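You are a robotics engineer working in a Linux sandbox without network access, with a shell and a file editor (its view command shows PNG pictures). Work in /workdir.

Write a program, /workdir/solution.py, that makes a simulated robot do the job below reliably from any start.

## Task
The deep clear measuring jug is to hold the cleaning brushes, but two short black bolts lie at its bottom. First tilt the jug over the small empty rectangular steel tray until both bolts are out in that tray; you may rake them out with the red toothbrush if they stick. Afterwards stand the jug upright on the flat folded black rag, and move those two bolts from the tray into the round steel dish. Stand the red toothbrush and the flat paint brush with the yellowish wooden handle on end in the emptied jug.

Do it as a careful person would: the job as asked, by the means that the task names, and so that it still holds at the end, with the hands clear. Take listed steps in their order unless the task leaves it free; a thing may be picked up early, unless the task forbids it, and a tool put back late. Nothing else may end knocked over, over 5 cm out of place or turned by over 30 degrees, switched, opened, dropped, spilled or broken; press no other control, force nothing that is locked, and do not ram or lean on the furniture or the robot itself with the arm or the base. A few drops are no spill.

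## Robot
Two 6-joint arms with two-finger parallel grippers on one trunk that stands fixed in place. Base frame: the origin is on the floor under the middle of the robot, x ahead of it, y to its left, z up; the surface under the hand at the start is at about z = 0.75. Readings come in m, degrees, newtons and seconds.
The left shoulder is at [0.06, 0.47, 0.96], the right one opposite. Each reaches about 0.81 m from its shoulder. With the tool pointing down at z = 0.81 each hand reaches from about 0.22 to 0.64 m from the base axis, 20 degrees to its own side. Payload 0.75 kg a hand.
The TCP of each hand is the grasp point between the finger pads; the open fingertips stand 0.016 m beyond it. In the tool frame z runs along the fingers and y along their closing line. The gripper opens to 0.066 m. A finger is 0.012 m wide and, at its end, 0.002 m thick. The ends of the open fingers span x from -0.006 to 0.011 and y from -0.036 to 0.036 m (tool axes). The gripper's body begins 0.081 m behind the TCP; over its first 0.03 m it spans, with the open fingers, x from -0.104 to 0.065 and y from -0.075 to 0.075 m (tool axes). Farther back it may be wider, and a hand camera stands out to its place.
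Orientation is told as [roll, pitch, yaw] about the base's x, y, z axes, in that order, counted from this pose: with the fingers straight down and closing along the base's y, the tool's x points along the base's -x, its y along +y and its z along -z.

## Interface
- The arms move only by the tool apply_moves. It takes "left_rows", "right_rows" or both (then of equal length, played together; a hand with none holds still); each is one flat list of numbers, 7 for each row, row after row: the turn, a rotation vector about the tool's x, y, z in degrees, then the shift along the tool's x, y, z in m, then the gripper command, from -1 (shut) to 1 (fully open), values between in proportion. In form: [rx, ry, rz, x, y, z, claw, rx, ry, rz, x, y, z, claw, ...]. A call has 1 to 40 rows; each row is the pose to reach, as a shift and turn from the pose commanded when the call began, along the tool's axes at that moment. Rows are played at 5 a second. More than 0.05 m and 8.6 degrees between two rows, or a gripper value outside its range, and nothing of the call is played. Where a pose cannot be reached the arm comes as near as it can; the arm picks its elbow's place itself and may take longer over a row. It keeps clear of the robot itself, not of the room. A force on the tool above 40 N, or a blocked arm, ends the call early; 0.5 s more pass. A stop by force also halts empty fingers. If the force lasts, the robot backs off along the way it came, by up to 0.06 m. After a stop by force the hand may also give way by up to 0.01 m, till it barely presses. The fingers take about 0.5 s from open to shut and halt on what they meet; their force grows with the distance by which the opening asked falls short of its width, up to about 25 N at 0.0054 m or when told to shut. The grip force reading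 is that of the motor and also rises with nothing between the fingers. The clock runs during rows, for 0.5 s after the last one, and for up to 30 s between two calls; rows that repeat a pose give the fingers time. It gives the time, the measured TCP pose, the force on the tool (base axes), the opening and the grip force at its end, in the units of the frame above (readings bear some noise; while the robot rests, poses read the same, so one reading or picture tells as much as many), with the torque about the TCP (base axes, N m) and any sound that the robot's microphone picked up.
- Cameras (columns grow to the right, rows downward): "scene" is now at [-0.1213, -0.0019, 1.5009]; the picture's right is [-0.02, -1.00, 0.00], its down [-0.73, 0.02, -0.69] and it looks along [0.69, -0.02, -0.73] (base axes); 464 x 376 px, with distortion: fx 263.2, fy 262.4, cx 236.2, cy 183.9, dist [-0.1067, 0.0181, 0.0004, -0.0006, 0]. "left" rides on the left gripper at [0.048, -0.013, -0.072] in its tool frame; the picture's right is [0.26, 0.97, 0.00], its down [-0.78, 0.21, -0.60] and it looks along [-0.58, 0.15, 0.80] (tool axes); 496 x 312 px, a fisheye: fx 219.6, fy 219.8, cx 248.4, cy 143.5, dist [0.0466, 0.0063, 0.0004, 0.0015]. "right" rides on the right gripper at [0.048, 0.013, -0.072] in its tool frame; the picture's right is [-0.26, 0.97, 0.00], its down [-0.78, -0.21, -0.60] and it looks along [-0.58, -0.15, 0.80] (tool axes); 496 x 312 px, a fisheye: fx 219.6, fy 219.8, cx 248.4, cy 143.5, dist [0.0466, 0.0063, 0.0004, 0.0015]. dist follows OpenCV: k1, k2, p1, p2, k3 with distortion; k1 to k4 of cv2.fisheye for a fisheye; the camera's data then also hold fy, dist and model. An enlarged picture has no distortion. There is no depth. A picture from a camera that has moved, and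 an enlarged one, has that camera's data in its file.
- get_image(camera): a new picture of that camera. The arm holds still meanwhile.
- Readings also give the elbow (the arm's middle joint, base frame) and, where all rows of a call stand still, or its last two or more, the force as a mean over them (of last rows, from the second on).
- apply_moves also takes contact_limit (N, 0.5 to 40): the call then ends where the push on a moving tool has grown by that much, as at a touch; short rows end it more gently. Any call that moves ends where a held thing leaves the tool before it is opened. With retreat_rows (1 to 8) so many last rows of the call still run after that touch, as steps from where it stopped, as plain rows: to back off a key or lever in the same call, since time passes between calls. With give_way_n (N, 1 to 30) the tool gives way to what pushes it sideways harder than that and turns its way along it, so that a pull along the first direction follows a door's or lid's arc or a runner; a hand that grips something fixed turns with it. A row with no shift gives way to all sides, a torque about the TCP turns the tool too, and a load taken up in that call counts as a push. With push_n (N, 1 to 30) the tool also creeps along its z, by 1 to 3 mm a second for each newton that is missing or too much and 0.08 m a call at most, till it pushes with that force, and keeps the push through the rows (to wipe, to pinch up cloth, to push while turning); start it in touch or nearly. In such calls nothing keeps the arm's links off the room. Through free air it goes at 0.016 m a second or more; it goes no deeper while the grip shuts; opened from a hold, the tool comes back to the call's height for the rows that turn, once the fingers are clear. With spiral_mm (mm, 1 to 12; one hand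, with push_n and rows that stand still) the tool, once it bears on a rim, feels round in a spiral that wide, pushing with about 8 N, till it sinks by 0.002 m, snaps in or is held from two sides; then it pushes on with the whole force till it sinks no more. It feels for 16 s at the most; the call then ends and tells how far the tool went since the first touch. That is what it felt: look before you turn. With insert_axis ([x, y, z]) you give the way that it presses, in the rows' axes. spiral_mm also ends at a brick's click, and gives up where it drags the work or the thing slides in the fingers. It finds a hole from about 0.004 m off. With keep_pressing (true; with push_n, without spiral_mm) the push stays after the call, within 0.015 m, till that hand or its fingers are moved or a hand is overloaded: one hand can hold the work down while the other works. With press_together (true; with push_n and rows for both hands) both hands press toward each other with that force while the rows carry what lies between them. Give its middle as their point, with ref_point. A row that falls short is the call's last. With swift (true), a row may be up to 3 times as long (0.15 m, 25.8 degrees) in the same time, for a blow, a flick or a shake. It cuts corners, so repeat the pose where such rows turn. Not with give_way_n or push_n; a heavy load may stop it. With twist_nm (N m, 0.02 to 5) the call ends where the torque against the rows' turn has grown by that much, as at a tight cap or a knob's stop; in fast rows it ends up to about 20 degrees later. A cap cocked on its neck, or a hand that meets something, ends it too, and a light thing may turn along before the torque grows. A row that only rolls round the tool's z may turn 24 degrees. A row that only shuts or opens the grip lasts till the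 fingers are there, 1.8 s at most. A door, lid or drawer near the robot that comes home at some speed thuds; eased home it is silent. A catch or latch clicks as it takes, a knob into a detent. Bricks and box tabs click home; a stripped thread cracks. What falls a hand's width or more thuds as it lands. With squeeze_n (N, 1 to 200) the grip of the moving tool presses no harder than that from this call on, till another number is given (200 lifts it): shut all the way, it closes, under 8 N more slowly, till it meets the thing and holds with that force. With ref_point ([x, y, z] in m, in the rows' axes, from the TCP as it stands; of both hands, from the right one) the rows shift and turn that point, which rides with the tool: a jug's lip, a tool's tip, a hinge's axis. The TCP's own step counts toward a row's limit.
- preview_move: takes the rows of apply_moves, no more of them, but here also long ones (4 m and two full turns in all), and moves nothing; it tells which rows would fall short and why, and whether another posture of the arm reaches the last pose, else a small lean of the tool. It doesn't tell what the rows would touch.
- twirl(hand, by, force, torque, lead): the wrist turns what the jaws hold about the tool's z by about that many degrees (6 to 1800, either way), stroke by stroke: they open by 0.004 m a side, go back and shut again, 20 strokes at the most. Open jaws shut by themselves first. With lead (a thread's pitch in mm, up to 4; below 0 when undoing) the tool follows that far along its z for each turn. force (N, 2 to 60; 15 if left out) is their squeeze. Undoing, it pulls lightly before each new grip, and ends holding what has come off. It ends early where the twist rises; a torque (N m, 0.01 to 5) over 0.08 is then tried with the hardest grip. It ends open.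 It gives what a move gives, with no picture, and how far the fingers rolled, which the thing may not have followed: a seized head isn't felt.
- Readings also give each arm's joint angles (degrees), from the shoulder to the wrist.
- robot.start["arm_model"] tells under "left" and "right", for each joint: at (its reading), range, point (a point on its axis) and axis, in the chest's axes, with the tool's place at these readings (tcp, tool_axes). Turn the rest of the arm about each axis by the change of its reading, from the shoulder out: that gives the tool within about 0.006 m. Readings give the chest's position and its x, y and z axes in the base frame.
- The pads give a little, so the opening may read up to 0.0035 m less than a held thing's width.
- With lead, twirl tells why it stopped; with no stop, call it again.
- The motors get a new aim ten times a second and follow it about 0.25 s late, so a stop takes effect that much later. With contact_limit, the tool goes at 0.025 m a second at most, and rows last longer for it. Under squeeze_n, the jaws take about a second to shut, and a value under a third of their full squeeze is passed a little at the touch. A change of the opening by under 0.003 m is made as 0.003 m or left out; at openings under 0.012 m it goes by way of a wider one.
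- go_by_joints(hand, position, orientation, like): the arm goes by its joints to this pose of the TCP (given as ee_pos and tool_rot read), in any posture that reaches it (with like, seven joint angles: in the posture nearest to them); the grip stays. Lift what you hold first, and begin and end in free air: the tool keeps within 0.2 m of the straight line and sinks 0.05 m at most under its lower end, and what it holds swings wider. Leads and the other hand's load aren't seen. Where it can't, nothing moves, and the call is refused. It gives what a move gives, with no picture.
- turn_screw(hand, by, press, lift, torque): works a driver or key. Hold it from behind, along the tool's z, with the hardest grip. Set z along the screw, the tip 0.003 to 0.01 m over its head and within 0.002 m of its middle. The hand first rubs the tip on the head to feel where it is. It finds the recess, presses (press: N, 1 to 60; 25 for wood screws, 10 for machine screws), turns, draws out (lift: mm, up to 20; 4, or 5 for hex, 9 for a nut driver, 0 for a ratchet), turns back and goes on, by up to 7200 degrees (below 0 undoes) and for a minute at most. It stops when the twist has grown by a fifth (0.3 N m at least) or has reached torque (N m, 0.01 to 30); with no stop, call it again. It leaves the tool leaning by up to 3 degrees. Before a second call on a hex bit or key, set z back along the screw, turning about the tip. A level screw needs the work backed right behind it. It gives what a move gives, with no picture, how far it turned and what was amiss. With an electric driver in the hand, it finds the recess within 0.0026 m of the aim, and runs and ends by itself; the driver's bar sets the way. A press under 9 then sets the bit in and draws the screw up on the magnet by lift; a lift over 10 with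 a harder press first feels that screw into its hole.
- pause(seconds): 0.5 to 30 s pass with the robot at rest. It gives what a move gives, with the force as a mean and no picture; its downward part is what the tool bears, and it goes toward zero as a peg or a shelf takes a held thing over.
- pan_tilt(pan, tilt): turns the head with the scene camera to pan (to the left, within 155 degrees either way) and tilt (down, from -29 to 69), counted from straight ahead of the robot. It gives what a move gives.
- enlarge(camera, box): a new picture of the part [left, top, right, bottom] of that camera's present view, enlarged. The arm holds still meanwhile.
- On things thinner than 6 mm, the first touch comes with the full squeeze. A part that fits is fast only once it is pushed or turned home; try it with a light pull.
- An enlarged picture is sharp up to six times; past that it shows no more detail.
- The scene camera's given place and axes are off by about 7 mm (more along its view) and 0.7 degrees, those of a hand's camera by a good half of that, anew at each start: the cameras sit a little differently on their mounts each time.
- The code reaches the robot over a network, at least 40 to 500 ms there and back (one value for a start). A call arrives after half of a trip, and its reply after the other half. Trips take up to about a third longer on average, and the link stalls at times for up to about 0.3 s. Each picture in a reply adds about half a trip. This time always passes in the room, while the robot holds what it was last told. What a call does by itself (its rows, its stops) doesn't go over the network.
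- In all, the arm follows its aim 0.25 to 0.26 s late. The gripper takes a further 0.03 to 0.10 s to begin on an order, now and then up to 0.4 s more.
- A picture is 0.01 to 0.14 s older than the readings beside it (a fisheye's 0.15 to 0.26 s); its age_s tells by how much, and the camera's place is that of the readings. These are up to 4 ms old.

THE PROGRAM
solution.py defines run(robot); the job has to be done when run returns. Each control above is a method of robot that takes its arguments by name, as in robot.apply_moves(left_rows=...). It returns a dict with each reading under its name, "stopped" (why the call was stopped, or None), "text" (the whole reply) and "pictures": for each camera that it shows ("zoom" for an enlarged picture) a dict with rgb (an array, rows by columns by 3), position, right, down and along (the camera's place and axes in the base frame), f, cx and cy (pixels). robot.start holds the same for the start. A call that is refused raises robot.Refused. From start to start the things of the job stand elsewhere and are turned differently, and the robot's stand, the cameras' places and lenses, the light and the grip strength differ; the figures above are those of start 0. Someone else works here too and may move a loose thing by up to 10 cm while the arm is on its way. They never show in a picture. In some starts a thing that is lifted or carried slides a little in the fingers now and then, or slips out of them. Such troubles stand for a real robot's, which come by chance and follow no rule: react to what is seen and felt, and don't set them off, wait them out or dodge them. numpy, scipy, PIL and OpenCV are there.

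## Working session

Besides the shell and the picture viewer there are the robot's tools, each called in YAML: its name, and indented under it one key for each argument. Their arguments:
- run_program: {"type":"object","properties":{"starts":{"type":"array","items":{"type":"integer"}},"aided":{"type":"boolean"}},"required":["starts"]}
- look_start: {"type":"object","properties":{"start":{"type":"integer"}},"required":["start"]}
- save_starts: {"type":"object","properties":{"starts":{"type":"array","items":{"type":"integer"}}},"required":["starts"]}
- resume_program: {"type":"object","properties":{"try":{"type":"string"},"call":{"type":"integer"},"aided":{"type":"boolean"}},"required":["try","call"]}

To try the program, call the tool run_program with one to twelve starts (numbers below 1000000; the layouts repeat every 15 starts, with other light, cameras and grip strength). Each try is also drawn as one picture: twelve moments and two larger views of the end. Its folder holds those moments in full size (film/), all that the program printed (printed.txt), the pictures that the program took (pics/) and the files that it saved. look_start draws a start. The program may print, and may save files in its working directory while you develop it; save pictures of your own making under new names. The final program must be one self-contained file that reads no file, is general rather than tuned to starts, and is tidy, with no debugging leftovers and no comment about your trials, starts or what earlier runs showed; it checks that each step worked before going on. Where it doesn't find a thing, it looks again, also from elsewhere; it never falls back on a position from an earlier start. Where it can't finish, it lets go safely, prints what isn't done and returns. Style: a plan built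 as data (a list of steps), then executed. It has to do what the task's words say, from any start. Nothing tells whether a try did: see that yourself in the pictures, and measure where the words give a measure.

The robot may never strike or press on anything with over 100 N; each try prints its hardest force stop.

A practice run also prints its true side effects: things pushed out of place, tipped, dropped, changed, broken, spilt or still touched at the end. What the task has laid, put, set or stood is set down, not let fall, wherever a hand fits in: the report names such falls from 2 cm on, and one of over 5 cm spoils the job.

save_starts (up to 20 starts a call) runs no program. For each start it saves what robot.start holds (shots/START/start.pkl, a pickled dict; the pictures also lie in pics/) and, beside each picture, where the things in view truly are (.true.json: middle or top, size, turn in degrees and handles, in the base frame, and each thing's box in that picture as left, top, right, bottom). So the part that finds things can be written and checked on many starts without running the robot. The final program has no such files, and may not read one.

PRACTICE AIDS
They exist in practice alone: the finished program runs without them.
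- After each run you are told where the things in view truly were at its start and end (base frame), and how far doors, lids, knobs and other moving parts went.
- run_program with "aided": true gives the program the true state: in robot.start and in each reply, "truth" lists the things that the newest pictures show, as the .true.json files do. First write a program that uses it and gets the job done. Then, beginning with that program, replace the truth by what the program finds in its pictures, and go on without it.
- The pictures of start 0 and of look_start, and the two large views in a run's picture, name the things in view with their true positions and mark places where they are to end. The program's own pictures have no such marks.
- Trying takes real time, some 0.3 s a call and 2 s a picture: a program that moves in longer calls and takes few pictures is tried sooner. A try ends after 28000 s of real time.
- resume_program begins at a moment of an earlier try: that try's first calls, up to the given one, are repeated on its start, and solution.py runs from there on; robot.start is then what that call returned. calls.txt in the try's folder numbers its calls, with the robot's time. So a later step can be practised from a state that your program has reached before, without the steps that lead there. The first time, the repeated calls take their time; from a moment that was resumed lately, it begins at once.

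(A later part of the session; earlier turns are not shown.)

run_program:
  starts: [313,314,315,316,317,318,319,320,321,322,323,324]

```text
start 313: the program ran to its end; ended at 667 s after 289 calls; force stops 0; side effects: none; picture: runs/045_start313/film.png
truly, at the start (base frame, m): measuring jug middle [0.45, -0.115, 0.822], turned -90.0 degrees; small steel tray middle [0.43, -0.38, 0.766], turned -90.0 degrees; folded dark rag middle [0.399, 0.237, 0.757], turned -109.0 degrees; short bolt middle [0.45, -0.093, 0.759], turned -90.0 degrees; steel parts dish middle [0.715, -0.173, 0.771], turned -26.0 degrees; short bolt middle [0.45, -0.133, 0.759], turned -90.0 degrees; old toothbrush middle [0.292, -0.109, 0.757], turned 166.0 degrees; parts brush middle [0.28, -0.257, 0.754], turned -90.0 degrees; green cloth middle [0.437, -0.606, 0.762], its own corners [[0.346, -0.63, 0.751], [0.424, -0.682, 0.751], [0.491, -0.572, 0.751], [0.333, -0.575, 0.751]], 46% lying open
truly, at the end (base frame, m): measuring jug middle [0.384, 0.174, 0.827], turned -60.0 degrees; small steel tray middle [0.43, -0.38, 0.766], turned -90.0 degrees; folded dark rag middle [0.4, 0.238, 0.757], turned -109.0 degrees; short bolt middle [0.715, -0.146, 0.769], turned -136.0 degrees; steel parts dish middle [0.715, -0.173, 0.771], turned -26.0 degrees; short bolt middle [0.701, -0.182, 0.769], turned 26.0 degrees; old toothbrush middle [0.372, 0.147, 0.838], turned 94.0 degrees; parts brush middle [0.41, 0.186, 0.832], turned -180.0 degrees; green cloth middle [0.437, -0.606, 0.762], its own corners [[0.346, -0.63, 0.751], [0.424, -0.682, 0.751], [0.491, -0.572, 0.751], [0.333, -0.575, 0.751]], 46% lying open; red screwdriver middle [0.527, 0.63, 0.77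], turned -32.0 degrees; unwashed fork leg middle [0.283, -0.938, 0.772], turned -90.0 degrees
truly, parts that move: blue pliers handle turns from 0 (shut) to 30 (open) degrees: 0 at the start, 0 to 0 on the way, 0 at the end; blow gun trigger turns from 0 (shut) to 20 (open) degrees: -0 at the start, -0 to -0 on the way, -0 at the end
The job is done.

start 314: the program ran to its end; ended at 670 s after 285 calls; force stops 0; side effects: none; picture: runs/045_start314/film.png
truly, at the start (base frame, m): measuring jug middle [0.45, -0.015, 0.822], turned -90.0 degrees; small steel tray middle [0.43, -0.28, 0.766], turned -90.0 degrees; folded dark rag middle [0.445, 0.23, 0.757], turned -87.0 degrees; steel parts dish middle [0.629, -0.037, 0.771], turned 3.0 degrees; old toothbrush middle [0.34, -0.091, 0.757], turned -90.0 degrees; parts brush middle [0.287, -0.087, 0.754], turned -83.0 degrees
truly, at the end (base frame, m): measuring jug middle [0.45, 0.16, 0.827], turned -60.0 degrees; small steel tray middle [0.43, -0.28, 0.766], turned -90.0 degrees; folded dark rag middle [0.446, 0.231, 0.757], turned -87.0 degrees; short bolt middle [0.617, -0.026, 0.769], turned -177.0 degrees; steel parts dish middle [0.629, -0.037, 0.771], turned 3.0 degrees; short bolt middle [0.612, -0.045, 0.769], turned -133.0 degrees; old toothbrush middle [0.424, 0.14, 0.84], turned 62.0 degrees; parts brush middle [0.472, 0.196, 0.833], turned -137.0 degrees; unwashed fork leg middle [0.283, -0.838, 0.772], turned -90.0 degrees; green cloth middle [0.437, -0.505, 0.762], its own corners [[0.346, -0.53, 0.751], [0.424, -0.582, 0.751], [0.491, -0.472, 0.751], [0.333, -0.475, 0.751]], 46% lying open; red screwdriver middle [0.527, 0.73, 0.77], turned -32.0 degrees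; fork inner tube middle [0.373, -0.89, 0.762], turned 0.0 degrees
truly, parts that move: blow gun trigger turns from 0 (shut) to 20 (open) degrees: -0 at the start, -0 to -0 on the way, -0 at the end
The job is done.

start 315: the program ran to its end; ended at 803 s after 330 calls; force stops 0; side effects: none; picture: runs/045_start315/film.png
truly, at the start (base frame, m): measuring jug middle [0.45, -0.115, 0.822], turned -90.0 degrees; small steel tray middle [0.43, -0.38, 0.766], turned -90.0 degrees; folded dark rag middle [0.397, 0.259, 0.757], turned -101.0 degrees; short bolt middle [0.45, -0.092, 0.759], turned -90.0 degrees; steel parts dish middle [0.725, -0.239, 0.771], turned -97.0 degrees; short bolt middle [0.45, -0.132, 0.759], turned -90.0 degrees; old toothbrush middle [0.34, -0.191, 0.757], turned -90.0 degrees; parts brush middle [0.27, -0.205, 0.754], turned -125.0 degrees
truly, at the end (base frame, m): measuring jug middle [0.392, 0.195, 0.827], turned -60.0 degrees; small steel tray middle [0.43, -0.38, 0.766], turned -90.0 degrees; folded dark rag middle [0.398, 0.261, 0.757], turned -101.0 degrees; short bolt middle [0.742, -0.242, 0.769], turned 174.0 degrees; steel parts dish middle [0.725, -0.239, 0.771], turned -97.0 degrees; short bolt middle [0.708, -0.239, 0.769], turned 1.0 degrees; old toothbrush middle [0.368, 0.175, 0.84], turned 61.0 degrees; parts brush middle [0.414, 0.224, 0.832], turned -149.0 degrees; green cloth middle [0.437, -0.605, 0.762], its own corners [[0.346, -0.63, 0.751], [0.424, -0.682, 0.751], [0.491, -0.572, 0.751], [0.333, -0.575, 0.751]], 46% lying open; red screwdriver middle [0.527, 0.63, 0.77], turned -32.0 degrees; unwashed fork leg middle [0.283, -0.938, 0.772], turned -90.0 degrees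; ratchet handle middle [0.579, 0.722, 0.804], turned -165.0 degrees; club hammer middle [0.662, 0.707, 0.789], turned -163.0 degrees
truly, parts that move: blow gun trigger turns from 0 (shut) to 20 (open) degrees: -0 at the start, -0 to -0 on the way, -0 at the end
The job is done.

start 316: the program ran to its end; ended at 777 s after 315 calls; force stops 0; side effects: none; picture: runs/045_start316/film.png
truly, at the start (base frame, m): measuring jug middle [0.45, -0.015, 0.822], turned -90.0 degrees; small steel tray middle [0.43, -0.28, 0.766], turned -90.0 degrees; folded dark rag middle [0.349, 0.315, 0.757], turned -55.0 degrees; steel parts dish middle [0.631, -0.041, 0.771], turned 134.0 degrees; old toothbrush middle [0.283, 0.012, 0.757], turned 150.0 degrees; parts brush middle [0.256, -0.165, 0.754], turned -112.0 degrees
truly, at the end (base frame, m): measuring jug middle [0.398, 0.266, 0.827], turned 0.0 degrees; small steel tray middle [0.43, -0.28, 0.766], turned -90.0 degrees; folded dark rag middle [0.348, 0.314, 0.757], turned -55.0 degrees; short bolt middle [0.613, -0.025, 0.769], turned 50.0 degrees; steel parts dish middle [0.631, -0.041, 0.771], turned 134.0 degrees; short bolt middle [0.628, -0.062, 0.769], turned -160.0 degrees; old toothbrush middle [0.359, 0.243, 0.839], turned 67.0 degrees; parts brush middle [0.415, 0.274, 0.832], turned -165.0 degrees; unwashed fork leg middle [0.283, -0.838, 0.772], turned -90.0 degrees; green cloth middle [0.437, -0.506, 0.762], its own corners [[0.346, -0.53, 0.751], [0.424, -0.582, 0.751], [0.491, -0.472, 0.751], [0.333, -0.475, 0.751]], 46% lying open; red screwdriver middle [0.527, 0.73, 0.77], turned -32.0 degrees; fork inner tube middle [0.372, -0.89, 0.762], turned 0.0 degrees
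truly, parts that move: blow gun trigger turns from 0 (shut) to 20 (open) degrees: -0 at the start, -0 to -0 on the way, -0 at the end
The job is done.

start 317: the program ran to its end; ended at 669 s after 310 calls; force stops 0; side effects: none; picture: runs/045_start317/film.png
truly, at the start (base frame, m): measuring jug middle [0.45, -0.115, 0.822], turned -90.0 degrees; small steel tray middle [0.43, -0.38, 0.766], turned -90.0 degrees; folded dark rag middle [0.362, 0.16, 0.757], turned 18.0 degrees; short bolt middle [0.45, -0.093, 0.759], turned -90.0 degrees; steel parts dish middle [0.713, -0.179, 0.771], turned -47.0 degrees; short bolt middle [0.45, -0.133, 0.759], turned -90.0 degrees; old toothbrush middle [0.34, -0.192, 0.757], turned -90.0 degrees; parts brush middle [0.28, -0.257, 0.754], turned -90.0 degrees; green cloth middle [0.437, -0.606, 0.762], its own corners [[0.346, -0.63, 0.751], [0.424, -0.682, 0.751], [0.491, -0.572, 0.751], [0.333, -0.575, 0.751]], 46% lying open
truly, at the end (base frame, m): measuring jug middle [0.423, 0.17, 0.827], turned -58.0 degrees; small steel tray middle [0.43, -0.38, 0.766], turned -90.0 degrees; folded dark rag middle [0.361, 0.162, 0.757], turned 18.0 degrees; short bolt middle [0.706, -0.195, 0.769], turned -165.0 degrees; steel parts dish middle [0.713, -0.179, 0.771], turned -47.0 degrees; short bolt middle [0.678, -0.17, 0.769], turned -168.0 degrees; old toothbrush middle [0.394, 0.15, 0.84], turned 61.0 degrees; parts brush middle [0.446, 0.192, 0.832], turned -165.0 degrees; green cloth middle [0.437, -0.606, 0.762], its own corners [[0.346, -0.63, 0.751], [0.424, -0.682, 0.751], [0.491, -0.572, 0.751], [0.333, -0.575, 0.751]], 46% lying open; red screwdriver middle [0.527, 0.63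, 0.77], turned -32.0 degrees; unwashed fork leg middle [0.283, -0.938, 0.772], turned -90.0 degrees; ratchet handle middle [0.579, 0.722, 0.804], turned -165.0 degrees; club hammer middle [0.662, 0.707, 0.789], turned -163.0 degrees
truly, parts that move: blow gun trigger turns from 0 (shut) to 20 (open) degrees: -0 at the start, -0 to -0 on the way, -0 at the end
The job is done.

start 318: the program ran to its end; ended at 690 s after 306 calls; force stops 0; side effects: none; picture: runs/045_start318/film.png
truly, at the start (base frame, m): measuring jug middle [0.45, -0.015, 0.822], turned -90.0 degrees; small steel tray middle [0.43, -0.28, 0.766], turned -90.0 degrees; folded dark rag middle [0.349, 0.338, 0.757], turned -61.0 degrees; steel parts dish middle [0.711, -0.215, 0.771], turned -90.0 degrees; old toothbrush middle [0.281, -0.036, 0.757], turned -125.0 degrees; parts brush middle [0.239, -0.225, 0.754], turned -89.0 degrees
truly, at the end (base frame, m): measuring jug middle [0.386, 0.289, 0.827], turned -2.0 degrees; small steel tray middle [0.43, -0.274, 0.766], turned -90.0 degrees; folded dark rag middle [0.347, 0.338, 0.757], turned -61.0 degrees; short bolt middle [0.725, -0.209, 0.769], turned 13.0 degrees; steel parts dish middle [0.711, -0.215, 0.771], turned -90.0 degrees; short bolt middle [0.691, -0.225, 0.769], turned -166.0 degrees; old toothbrush middle [0.36, 0.257, 0.839], turned 75.0 degrees; parts brush middle [0.395, 0.313, 0.832], turned -135.0 degrees; unwashed fork leg middle [0.283, -0.838, 0.772], turned -90.0 degrees; green cloth middle [0.437, -0.505, 0.762], its own corners [[0.346, -0.53, 0.751], [0.424, -0.582, 0.751], [0.491, -0.472, 0.751], [0.333, -0.475, 0.751]], 46% lying open; red screwdriver middle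 [0.527, 0.73, 0.77], turned -32.0 degrees; fork inner tube middle [0.373, -0.89, 0.762], turned 0.0 degrees
truly, parts that move: blue pliers handle turns from 0 (shut) to 30 (open) degrees: 0 at the start, 0 to 0 on the way, 0 at the end; blow gun trigger turns from 0 (shut) to 20 (open) degrees: -0 at the start, -0 to -0 on the way, -0 at the end
The job is done.

start 319: the program ran to its end; ended at 863 s after 357 calls; force stops 0; side effects: none; picture: runs/045_start319/film.png
truly, at the start (base frame, m): measuring jug middle [0.45, -0.015, 0.822], turned -90.0 degrees; small steel tray middle [0.43, -0.28, 0.766], turned -90.0 degrees; folded dark rag middle [0.36, 0.291, 0.757], turned -129.0 degrees; steel parts dish middle [0.631, -0.071, 0.771], turned 11.0 degrees; old toothbrush middle [0.291, 0.008, 0.757], turned 141.0 degrees; parts brush middle [0.279, -0.106, 0.754], turned -155.0 degrees
truly, at the end (base frame, m): measuring jug middle [0.331, 0.238, 0.827], turned -52.0 degrees; small steel tray middle [0.43, -0.28, 0.766], turned -90.0 degrees; folded dark rag middle [0.36, 0.292, 0.757], turned -129.0 degrees; short bolt middle [0.618, -0.088, 0.769], turned -146.0 degrees; steel parts dish middle [0.631, -0.071, 0.771], turned 11.0 degrees; short bolt middle [0.643, -0.052, 0.769], turned 33.0 degrees; old toothbrush middle [0.301, 0.217, 0.84], turned 57.0 degrees; parts brush middle [0.338, 0.28, 0.832], turned -120.0 degrees; unwashed fork leg middle [0.283, -0.838, 0.772], turned -90.0 degrees; green cloth middle [0.437, -0.505, 0.762], its own corners [[0.346, -0.53, 0.751], [0.424, -0.582, 0.751], [0.491, -0.472, 0.751], [0.333, -0.475, 0.751]], 46% lying open; red screwdriver middle [0.527, 0.73, 0.77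], turned -32.0 degrees; fork inner tube middle [0.373, -0.89, 0.762], turned 0.0 degrees
truly, parts that move: blow gun trigger turns from 0 (shut) to 20 (open) degrees: -0 at the start, -0 to -0 on the way, -0 at the end
While trying to stand the paint brush in the jug: the left arm was stopped: stopped in row 5 (left hand): the held thing left the tool; the commanded pose is now the measured one.
The job is done.

start 320: the program ran to its end; ended at 922 s after 324 calls; force stops 0; side effects: none; picture: runs/045_start320/film.png
truly, at the start (base frame, m): measuring jug middle [0.45, -0.015, 0.822], turned -90.0 degrees; small steel tray middle [0.43, -0.28, 0.766], turned -90.0 degrees; folded dark rag middle [0.343, 0.282, 0.757], turned 167.0 degrees; steel parts dish middle [0.642, -0.065, 0.771], turned -93.0 degrees; old toothbrush middle [0.295, 0.038, 0.757], turned 0.0 degrees; parts brush middle [0.276, -0.117, 0.754], turned 176.0 degrees
truly, at the end (base frame, m): measuring jug middle [0.296, 0.286, 0.827], turned -40.0 degrees; small steel tray middle [0.43, -0.28, 0.766], turned -90.0 degrees; folded dark rag middle [0.343, 0.283, 0.757], turned 167.0 degrees; short bolt middle [0.634, -0.08, 0.769], turned 28.0 degrees; steel parts dish middle [0.642, -0.065, 0.771], turned -93.0 degrees; short bolt middle [0.609, -0.063, 0.769], turned -153.0 degrees; old toothbrush middle [0.273, 0.259, 0.84], turned 72.0 degrees; parts brush middle [0.308, 0.317, 0.832], turned -136.0 degrees; unwashed fork leg middle [0.283, -0.838, 0.772], turned -90.0 degrees; green cloth middle [0.437, -0.505, 0.762], its own corners [[0.346, -0.53, 0.751], [0.424, -0.582, 0.751], [0.491, -0.472, 0.751], [0.333, -0.475, 0.751]], 46% lying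 open; red screwdriver middle [0.527, 0.73, 0.77], turned -32.0 degrees; fork inner tube middle [0.373, -0.89, 0.762], turned 0.0 degrees
truly, parts that move: blow gun trigger turns from 0 (shut) to 20 (open) degrees: -0 at the start, -0 to -0 on the way, -0 at the end
The job is done.

start 321: the program ran to its end; ended at 729 s after 298 calls; force stops 0; side effects: none; picture: runs/045_start321/film.png
truly, at the start (base frame, m): measuring jug middle [0.45, -0.015, 0.822], turned -90.0 degrees; small steel tray middle [0.47, -0.266, 0.766], turned 177.0 degrees; folded dark rag middle [0.353, 0.28, 0.757], turned -33.0 degrees; short bolt middle [0.45, 0.008, 0.759], turned -90.0 degrees; steel parts dish middle [0.707, -0.151, 0.771], turned -125.0 degrees; old toothbrush middle [0.34, -0.091, 0.757], turned -90.0 degrees; parts brush middle [0.276, -0.107, 0.754], turned 90.0 degrees
truly, at the end (base frame, m): measuring jug middle [0.397, 0.231, 0.827], turned -90.0 degrees; small steel tray middle [0.47, -0.266, 0.766], turned 177.0 degrees; folded dark rag middle [0.354, 0.28, 0.757], turned -33.0 degrees; short bolt middle [0.696, -0.171, 0.769], turned 11.0 degrees; steel parts dish middle [0.707, -0.151, 0.771], turned -125.0 degrees; short bolt middle [0.69, -0.148, 0.769], turned -141.0 degrees; old toothbrush middle [0.376, 0.219, 0.839], turned 60.0 degrees; parts brush middle [0.428, 0.256, 0.832], turned -165.0 degrees; unwashed fork leg middle [0.283, -0.838, 0.772], turned -90.0 degrees; green cloth middle [0.437, -0.505, 0.762], its own corners [[0.346, -0.53, 0.751], [0.424, -0.582, 0.751], [0.491, -0.472, 0.751], [0.333, -0.475, 0.751]], 46% lying open; red screwdriver middle [0.527, 0.73, 0.77], turned -32.0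 degrees; fork inner tube middle [0.373, -0.89, 0.762], turned 0.0 degrees
truly, parts that move: blow gun trigger turns from 0 (shut) to 20 (open) degrees: -0 at the start, -0 to -0 on the way, -0 at the end
The job is done.

start 322: the program ran to its end; ended at 694 s after 310 calls; force stops 0; side effects: none; picture: runs/045_start322/film.png
truly, at the start (base frame, m): measuring jug middle [0.45, -0.015, 0.822], turned -90.0 degrees; small steel tray middle [0.43, -0.28, 0.766], turned -90.0 degrees; folded dark rag middle [0.383, 0.216, 0.757], turned 6.0 degrees; steel parts dish middle [0.702, -0.147, 0.771], turned 81.0 degrees; old toothbrush middle [0.34, -0.078, 0.757], turned -84.0 degrees; parts brush middle [0.275, -0.1, 0.754], turned -140.0 degrees
truly, at the end (base frame, m): measuring jug middle [0.454, 0.226, 0.827], turned -1.0 degrees; small steel tray middle [0.43, -0.28, 0.766], turned -90.0 degrees; folded dark rag middle [0.383, 0.216, 0.757], turned 6.0 degrees; short bolt middle [0.69, -0.163, 0.769], turned -149.0 degrees; steel parts dish middle [0.702, -0.147, 0.771], turned 81.0 degrees; short bolt middle [0.691, -0.136, 0.769], turned 21.0 degrees; old toothbrush middle [0.422, 0.193, 0.84], turned 69.0 degrees; parts brush middle [0.469, 0.242, 0.832], turned -151.0 degrees; unwashed fork leg middle [0.283, -0.838, 0.772], turned -90.0 degrees; green cloth middle [0.437, -0.506, 0.762], its own corners [[0.346, -0.53, 0.751], [0.424, -0.582, 0.751], [0.491, -0.472, 0.751], [0.333, -0.475, 0.751]], 46% lying open; red screwdriver middle [0.527, 0.73, 0.77], turned -32.0 degrees; fork inner tube middle [0.372, -0.89, 0.762], turned 0.0 degrees
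truly, parts that move: blow gun trigger turns from 0 (shut) to 20 (open) degrees: -0 at the start, -0 to -0 on the way, -0 at the end
While trying to stand the toothbrush in the jug: the left arm was stopped: stopped in row 6 (left hand): the held thing left the tool; the commanded pose is now the measured one.
The job is done.

start 323: the program ran to its end; ended at 738 s after 350 calls; force stops 1, the hardest at 40 N; side effects: none; picture: runs/045_start323/film.png
truly, at the start (base frame, m): measuring jug middle [0.45, -0.115, 0.822], turned -90.0 degrees; small steel tray middle [0.43, -0.38, 0.766], turned -90.0 degrees; folded dark rag middle [0.356, 0.153, 0.757], turned 164.0 degrees; short bolt middle [0.45, -0.093, 0.759], turned -90.0 degrees; steel parts dish middle [0.712, -0.185, 0.771], turned 132.0 degrees; short bolt middle [0.45, -0.133, 0.759], turned -90.0 degrees; old toothbrush middle [0.289, -0.1, 0.757], turned 128.0 degrees; parts brush middle [0.248, -0.297, 0.754], turned -89.0 degrees
truly, at the end (base frame, m): measuring jug middle [0.304, 0.158, 0.827], turned -51.0 degrees; small steel tray middle [0.431, -0.38, 0.766], turned -90.0 degrees; folded dark rag middle [0.356, 0.155, 0.757], turned 164.0 degrees; short bolt middle [0.703, -0.202, 0.769], turned 20.0 degrees; steel parts dish middle [0.712, -0.185, 0.771], turned 132.0 degrees; short bolt middle [0.728, -0.177, 0.769], turned 21.0 degrees; old toothbrush middle [0.296, 0.13, 0.838], turned 92.0 degrees; parts brush middle [0.257, -0.385, 0.754], turned -91.0 degrees; green cloth middle [0.437, -0.606, 0.762], its own corners [[0.346, -0.63, 0.751], [0.424, -0.682, 0.751], [0.491, -0.572, 0.751], [0.333, -0.575, 0.751]], 46% lying open; red screwdriver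 middle [0.527, 0.63, 0.77], turned -32.0 degrees; unwashed fork leg middle [0.283, -0.938, 0.772], turned -90.0 degrees; ratchet handle middle [0.579, 0.722, 0.804], turned -165.0 degrees; club hammer middle [0.662, 0.707, 0.789], turned -163.0 degrees
truly, parts that move: blow gun trigger turns from 0 (shut) to 20 (open) degrees: -0 at the start, -0 to -0 on the way, -0 at the end
While trying to stand the paint brush in the jug: the paint brush is no longer seen in its place.
While trying to stand the paint brush in the jug: no hand can take the paint brush where it lies.
While trying to stand the paint brush in the jug: no hand can take the paint brush where it lies.
While trying to stand the paint brush in the jug: no hand can take the paint brush where it lies.
While trying to stand the paint brush in the jug: no hand can take the paint brush where it lies.
While trying to stand the paint brush in the jug: no hand can take the paint brush where it lies.
While trying to stand the paint brush in the jug: no hand can take the paint brush where it lies.
While trying to stand the paint brush in the jug: no hand can take the paint brush where it lies.
While trying to stand the paint brush in the jug: no hand can take the paint brush where it lies.
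While trying to stand the paint brush in the jug: no hand can take the paint brush where it lies.
Not done: stand the paint brush in the jug.

start 324: the program ran to its end; ended at 756 s after 297 calls; force stops 0; side effects: none; picture: runs/045_start324/film.png
truly, at the start (base frame, m): measuring jug middle [0.45, -0.065, 0.822], turned -90.0 degrees; small steel tray middle [0.43, -0.33, 0.766], turned -90.0 degrees; folded dark rag middle [0.352, 0.149, 0.757], turned -24.0 degrees; steel parts dish middle [0.723, -0.218, 0.771], turned 21.0 degrees; old toothbrush middle [0.34, -0.141, 0.757], turned -90.0 degrees; parts brush middle [0.257, -0.156, 0.754], turned -93.0 degrees
truly, at the end (base frame, m): measuring jug middle [0.406, 0.117, 0.827], turned -59.0 degrees; small steel tray middle [0.43, -0.33, 0.766], turned -90.0 degrees; folded dark rag middle [0.352, 0.15, 0.757], turned -24.0 degrees; short bolt middle [0.708, -0.223, 0.769], turned 14.0 degrees; steel parts dish middle [0.723, -0.218, 0.771], turned 21.0 degrees; short bolt middle [0.725, -0.195, 0.769], turned -141.0 degrees; old toothbrush middle [0.381, 0.095, 0.84], turned 62.0 degrees; parts brush middle [0.433, 0.148, 0.833], turned -142.0 degrees; green cloth middle [0.437, -0.555, 0.762], its own corners [[0.346, -0.58, 0.751], [0.424, -0.632, 0.751], [0.491, -0.522, 0.751], [0.333, -0.525, 0.751]], 46% lying open; unwashed fork leg middle [0.283, -0.888, 0.772], turned -90.0 degrees; red screwdriver middle [0.527, 0.68, 0.77], turned -32.0 degrees
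truly, parts that move: blow gun trigger turns from 0 (shut) to 20 (open) degrees: -0 at the start, -0 to -0 on the way, -0 at the end
The job is done.
```

```bash
cd /workdir && md5sum solution.py && ls runs/045_start323 && cat runs/045_start323/printed.txt | head -50 && wc -l runs/045_start323/calls.txt
```

```text
599c2939d94da1a16324030d9cf4881a  solution.py
calls.txt
film
film.png
pics
printed.txt
solution.py
While trying to stand the paint brush in the jug: the paint brush is no longer seen in its place.
While trying to stand the paint brush in the jug: no hand can take the paint brush where it lies.
While trying to stand the paint brush in the jug: no hand can take the paint brush where it lies.
While trying to stand the paint brush in the jug: no hand can take the paint brush where it lies.
While trying to stand the paint brush in the jug: no hand can take the paint brush where it lies.
While trying to stand the paint brush in the jug: no hand can take the paint brush where it lies.
While trying to stand the paint brush in the jug: no hand can take the paint brush where it lies.
While trying to stand the paint brush in the jug: no hand can take the paint brush where it lies.
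While trying to stand the paint brush in the jug: no hand can take the paint brush where it lies.
While trying to stand the paint brush in the jug: no hand can take the paint brush where it lies.
Not done: stand the paint brush in the jug.
350 runs/045_start323/calls.txt
```

```bash
cd /workdir && cat src/60_planning.py
```

```text
# ---------------------------------------------------------------- grasps and ways

# the tool's pose in the thing's own axes, the opening, and how far the hand comes along its fingers
Grasp = namedtuple("Grasp", "pose opening stroke cost")
Hold = namedtuple("Hold", "arm name grasp")
# for each way a thing's poses from the approach to the aim, and whether it rests there without the hand
Ways = namedtuple("Ways", "poses cost rests", defaults=[True])
HOVER = 0.045                               # a hand looks once more from this far off its aim
TIGHT, ROOMY = 0.003, 0.010                 # the least clearance, and the one beyond which more is of no use


def fingertips_at(point, axes):
    return Pose(point - axes @ TIP, axes)


def backed(pose, by):
    """A tool pose drawn back along the fingers."""
    return pose.shifted(-by * pose.R[..., 2])


def resting_grasp(point, axes, opening, cost):
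    """A grasp of a flat thing, with the fingers down on what it lies on."""
    pose = fingertips_at(point, axes)
    lowest = pose(np.concatenate(hand_parts(opening)[:2]))[:, 2].min()
    return Grasp(pose.raised(-lowest - 0.0015), opening, HOVER, cost)


def jug_grasps():
    """Grips of the handle from either side, with one finger between it and the wall."""
    kinds = ((75, 0, 0.097, 0), (82, 0, 0.104, 0.1), (65, 180, 0.097, 0.4))
    for azimuth, (lean, roll, z, cost) in itertools.product((-90, 90), kinds):
        axes = aim(azimuth, lean, roll)
        yield Grasp(fingertips_at([-0.0955, 0.0, z] + 0.011 * axes[:, 2], axes), 0.031, 0.075, cost)


def brush_grasps(name):
    """Grasps near the end of the handle and, mainly to shift a brush, elsewhere along it."""
    for lean, sideways in itertools.product((40, 47, 30), (0, -10, 10)):
        cost = abs(lean - 40) / 50 + abs(sideways) / 15
        yield resting_grasp([BRUSHES[name][0] + 0.021, 0, 0], turn([sideways, 0, 0]) @ aim(0, lean), 0.032, cost)
    for x, askew, opening, cost in ((-0.04, 0, 0.03, 2), (-0.015, 0, 0.03, 2), (-0.068, 0, 0.03, 3),
                                    (0.03, 0, 0.044, 3), (0.062, 0, 0.044, 4), (-0.015, 0, 0.022, 4),
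                                    (-0.068, 45, 0.04, 6), (-0.068, -45, 0.04, 6)):
        for lean, sideways, roll in itertools.product((0, -20, 20, -42, 42), (0, -8, 8, -15, 15), (0, 180)):
            yield resting_grasp([x, 0, 0], turn([sideways, 0, 0]) @ aim(askew, lean, roll), opening,
                                cost + (sideways / 10) ** 2 + (abs(lean) > 20))


def bolt_grasps():
    """Grasps across the bolt and, where there is no room for that, by its two ends or askew."""
    kinds = [(0, 0.028, 0, 0), (0, 0.02, 0, 0.3), (0, 0.024, -0.005, 0.4), (25, 0.028, 0, 0.5), (-25, 0.028, 0, 0.5),
             (90, 0.036, 0, 0.6), (90, 0.042, 0.003, 0.8), (90, 0.042, -0.003, 0.8)]
    kinds += [(askew, 0.03, aside, 1.5) for askew in (-70, -45, -20, 0, 20, 45, 70, 90) for aside in (-0.005, 0.005)]
    for askew, opening, aside, cost in kinds:
        for lean, roll in itertools.product((0, -20, 20, -35, 35), (0, 180)):
            yield resting_grasp(aside * heading(askew), aim(askew, lean, roll), opening, cost + abs(lean) / 60)


GRASPS = {"jug": list(jug_grasps()), "bolt": list(bolt_grasps()),
          **{name: list(brush_grasps(name)) for name in BRUSHES}}


def from_above(aims, height=HOVER):
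    """Ways straight down to aims, given as pairs of a pose and a cost."""
    poses, costs = zip(*aims)
    lifts = stacked([lying(0, 0, 0, z) for z in np.linspace(height, 0, int(height / 0.03) + 2)])
    return Ways(lifts @ stacked(poses)[:, None], np.array(costs))


def pouring_ways(tray, most):
    """Ways to tip the jug over its spout by so many degrees, the lip low over the tray."""
    def tipped(azimuth, tilt):
        axes = about_z(azimuth) @ about_y(tilt)
        height = np.interp(tilt, (0, 25, 60, 90, 110), (0.205, 0.18, 0.12, 0.05, 0.03))
        return Pose(tray.p - 0.055 * heading(azimuth) + height * UP - axes @ JUG_LIP, axes)

    azimuths = np.arange(0, 360, 10)
    return Ways(stacked([stacked([tipped(a, tilt) for tilt in np.linspace(0, most, 11)]) for a in azimuths]),
                0.5 * np.abs(np.sin(np.radians(azimuths - tray.yaw))), rests=False)


def rag_ways(rag):
    """Ways to stand the jug on the middle of the rag's wide part."""
    return from_above((lying(*rag(RAG_MIDDLE)[:2], yaw, TABLE + FLOORS["rag"][1]), 0) for yaw in range(0, 360, 10))


def basin_ways(name, basin):
    """Ways to bring a bolt down to the floor of the dish or the tray; the higher ones are a last resort."""
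    def aims():
        gaps, spots = ((0.003, 0.0), (0.008, 0.3), (0.025, 2.0)), [*ring(0.018, 8), (0.0, 0.0)]
        for (gap, cost), spot, yaw, pitch in itertools.product(gaps, spots, range(0, 360, 20), range(-54, 55, 6)):
            place = basin.p + [*spot, FLOORS[name][1] + gap + abs(pitch) / 6000]
            yield Pose(place, about_z(yaw) @ about_y(pitch)), cost + abs(pitch) / 200

    return from_above(aims(), 0.05)


def standing(name, foot, toward, lean, facing):
    """The pose of a brush on its bristles, leaning toward one azimuth and with its upper side to another."""
    axes = turn(lean * heading(toward + 90)) @ about_z(facing) @ about_y(90)
    return Pose(foot - axes @ [BRUSHES[name][1], 0.0, BRUSH_MIDDLE], axes)


def showing_ways(name, eye, start, end):
    """Ways to hold a brush on end, half turned to the eye, that lie near the line from a start to an end."""
    poses, costs = [], []
    for x, y, side in itertools.product((0.3, 0.35), np.arange(-0.2, 0.25, 0.05), (-55, 55)):
        foot = np.array([x, y, CRUISE])
        poses.append(standing(name, foot, 0, 0, bearing(foot - eye) + side))
        costs.append(3 * (span(start, foot) + span(foot, end)))
    return Ways(stacked(poses)[:, None], np.array(costs), rests=False)


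def jug_ways(jug, name):
    """Ways to lower a brush into the jug until its bristles nearly touch the floor."""
    def aims():
        for gap, facing, turned in itertools.product((0.003, 0.012), range(0, 360, 15), range(0, 360, 45)):
            for lean, shift, cost in ((9, 0.019, 0.0), (12, 0.008, 0.3), (0, 0.02, 0.3)):
                foot = jug.p + (JUG_FLOOR + gap) * UP + shift * heading(facing + turned)
                yield standing(name, foot, facing + turned, lean, facing), cost + 40 * gap

    return from_above(aims(), JUG_HEIGHT + 0.02)


def spare_ways(name, home, room):
    """Ways to set a thing aside on the bare strip of the bench from the jug's first place to the front."""
    spots = [lying(home[0] - back, home[1] + aside, yaw) for back in (0.0, 0.05, 0.1) for aside in (0.0, -0.05, 0.05)
             for yaw in range(0, 360, 20)]
    gaps = np.array([room.clearance(spot(SOLIDS[name][::3]), 0.04) for spot in spots])
    return from_above(zip(spots, np.where(gaps > 0.012, 1 - gaps / 0.04, 5.0)))


def bare(hold):
    return hand_outline(hold.grasp.opening)


def carried(hold):
    """The hand and what it holds, in tool axes."""
    load = SOLIDS[hold.name]
    return np.r_[bare(hold), hold.grasp.pose.inverse()(load[::len(load) // 600 + 1])]


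def comfort(arm, chains):
    """Up to one for chains of tool poses that keep the joints off their limits."""
    slack = arm.slack(chains)
    return np.where(slack > 4, np.minimum(slack, 20) / 20, -np.inf)


def freedom(arm, poses, outline, room, wanted):
    """Up to one for tool poses, reached from above, with room all round; minus infinity if less than wanted."""
    clear = ROOMY
    for pose in (*poses[::-1], poses[0].raised(0.05), poses[0].raised(0.1)):
        clear = min(clear, room.clearance(pose(outline), ROOMY), pose(HAND_CORNERS)[:, 2].min() - TABLE - 0.006)
        if clear < max(TIGHT, wanted * ROOMY):
            return -np.inf
    for pose in (poses[0], poses[-1]):
        read = arm.links.forward(arm.solve(pose))       # the robot keeps clear of itself by its own readings
        if off_robot(read(outline)) < -0.001 or room.clearance(arm.forearm(pose), 0.06) < 0.045 or arm.gets_stuck(pose):
            return -np.inf
    return clear / ROOMY


def legs(hold, ways, shape):
    """The tool's chains on the ways, and those of the open hand at their ends, each with the outline that moves."""
    chains = ways.poses @ hold.grasp.pose
    strokes = stacked([lying(0, 0, 0, -share * hold.grasp.stroke) for share in (1.0, 0.5, 0.0)])
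    return [(chains, shape(hold))] + [(chains[:, -1:] @ strokes, bare(hold))] * ways.rests


def best_way(holds, ways, room, least=-np.inf, shape=carried):
    """The way that suits all the holds best, and its merit; None if no way has more merit than the least."""
    if least >= 2 * len(holds):
        return None, least
    moves, chosen = [(hold.arm, legs(hold, ways, shape)) for hold in holds], None
    hopes = sum(1 + np.min([comfort(arm, chains) for chains, _ in parts], 0) for arm, parts in moves) - ways.cost
    for k in np.argsort(-hopes):
        merit = hopes[k]
        if merit <= least + 0.02:
            break
        for arm, parts in moves:
            free = 1.0
            for chains, outline in parts:
                if merit + free - 1 > least:
                    free = min(free, freedom(arm, chains[k], outline, room, least - merit + 1))
            merit += free - 1
        if merit > least:
            least, chosen = merit, ways.poses[k]
    return chosen, least


def best_first(rated):
    return sorted(rated, key=lambda pair: -pair[0])


def rated_holds(arms, name, ways, room, least=-np.inf, shape=carried):
    """The holds with which a thing can go one of the ways, each after its merit, the best one first."""
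    rated = []
    for arm, grasp in itertools.product(arms, GRASPS[name]):
        hold = Hold(arm, name, grasp)
        way, merit = best_way([hold], ways, room, least + grasp.cost, shape)
        if way is not None:
            rated.append((merit - grasp.cost, hold))
    return best_first(rated)


def best_hold(starts, ways, room):
    """Of rated holds, the one that best goes one of the ways, or None, and the merit of both parts."""
    least, chosen = 0.0, None
    for merit, hold in starts:
        way, finish = best_way([hold], ways, room, least - merit)
        if way is not None:
            least, chosen = merit + finish, hold
    return chosen, least


def best_detour(starts, finishes, spare, room):
    """Of rated holds, one with which to set a thing aside so that another can finish, and the way; or None."""
    least, chosen = -np.inf, None
    for (merit, hold), (finish, second) in itertools.product(starts[:32], finishes[:8]):
        way, between = best_way([hold, second], spare, room, max(least - merit - finish, 2.0))
        if way is not None:
            least, chosen = merit + between + finish, (hold, way)
    return chosen
```

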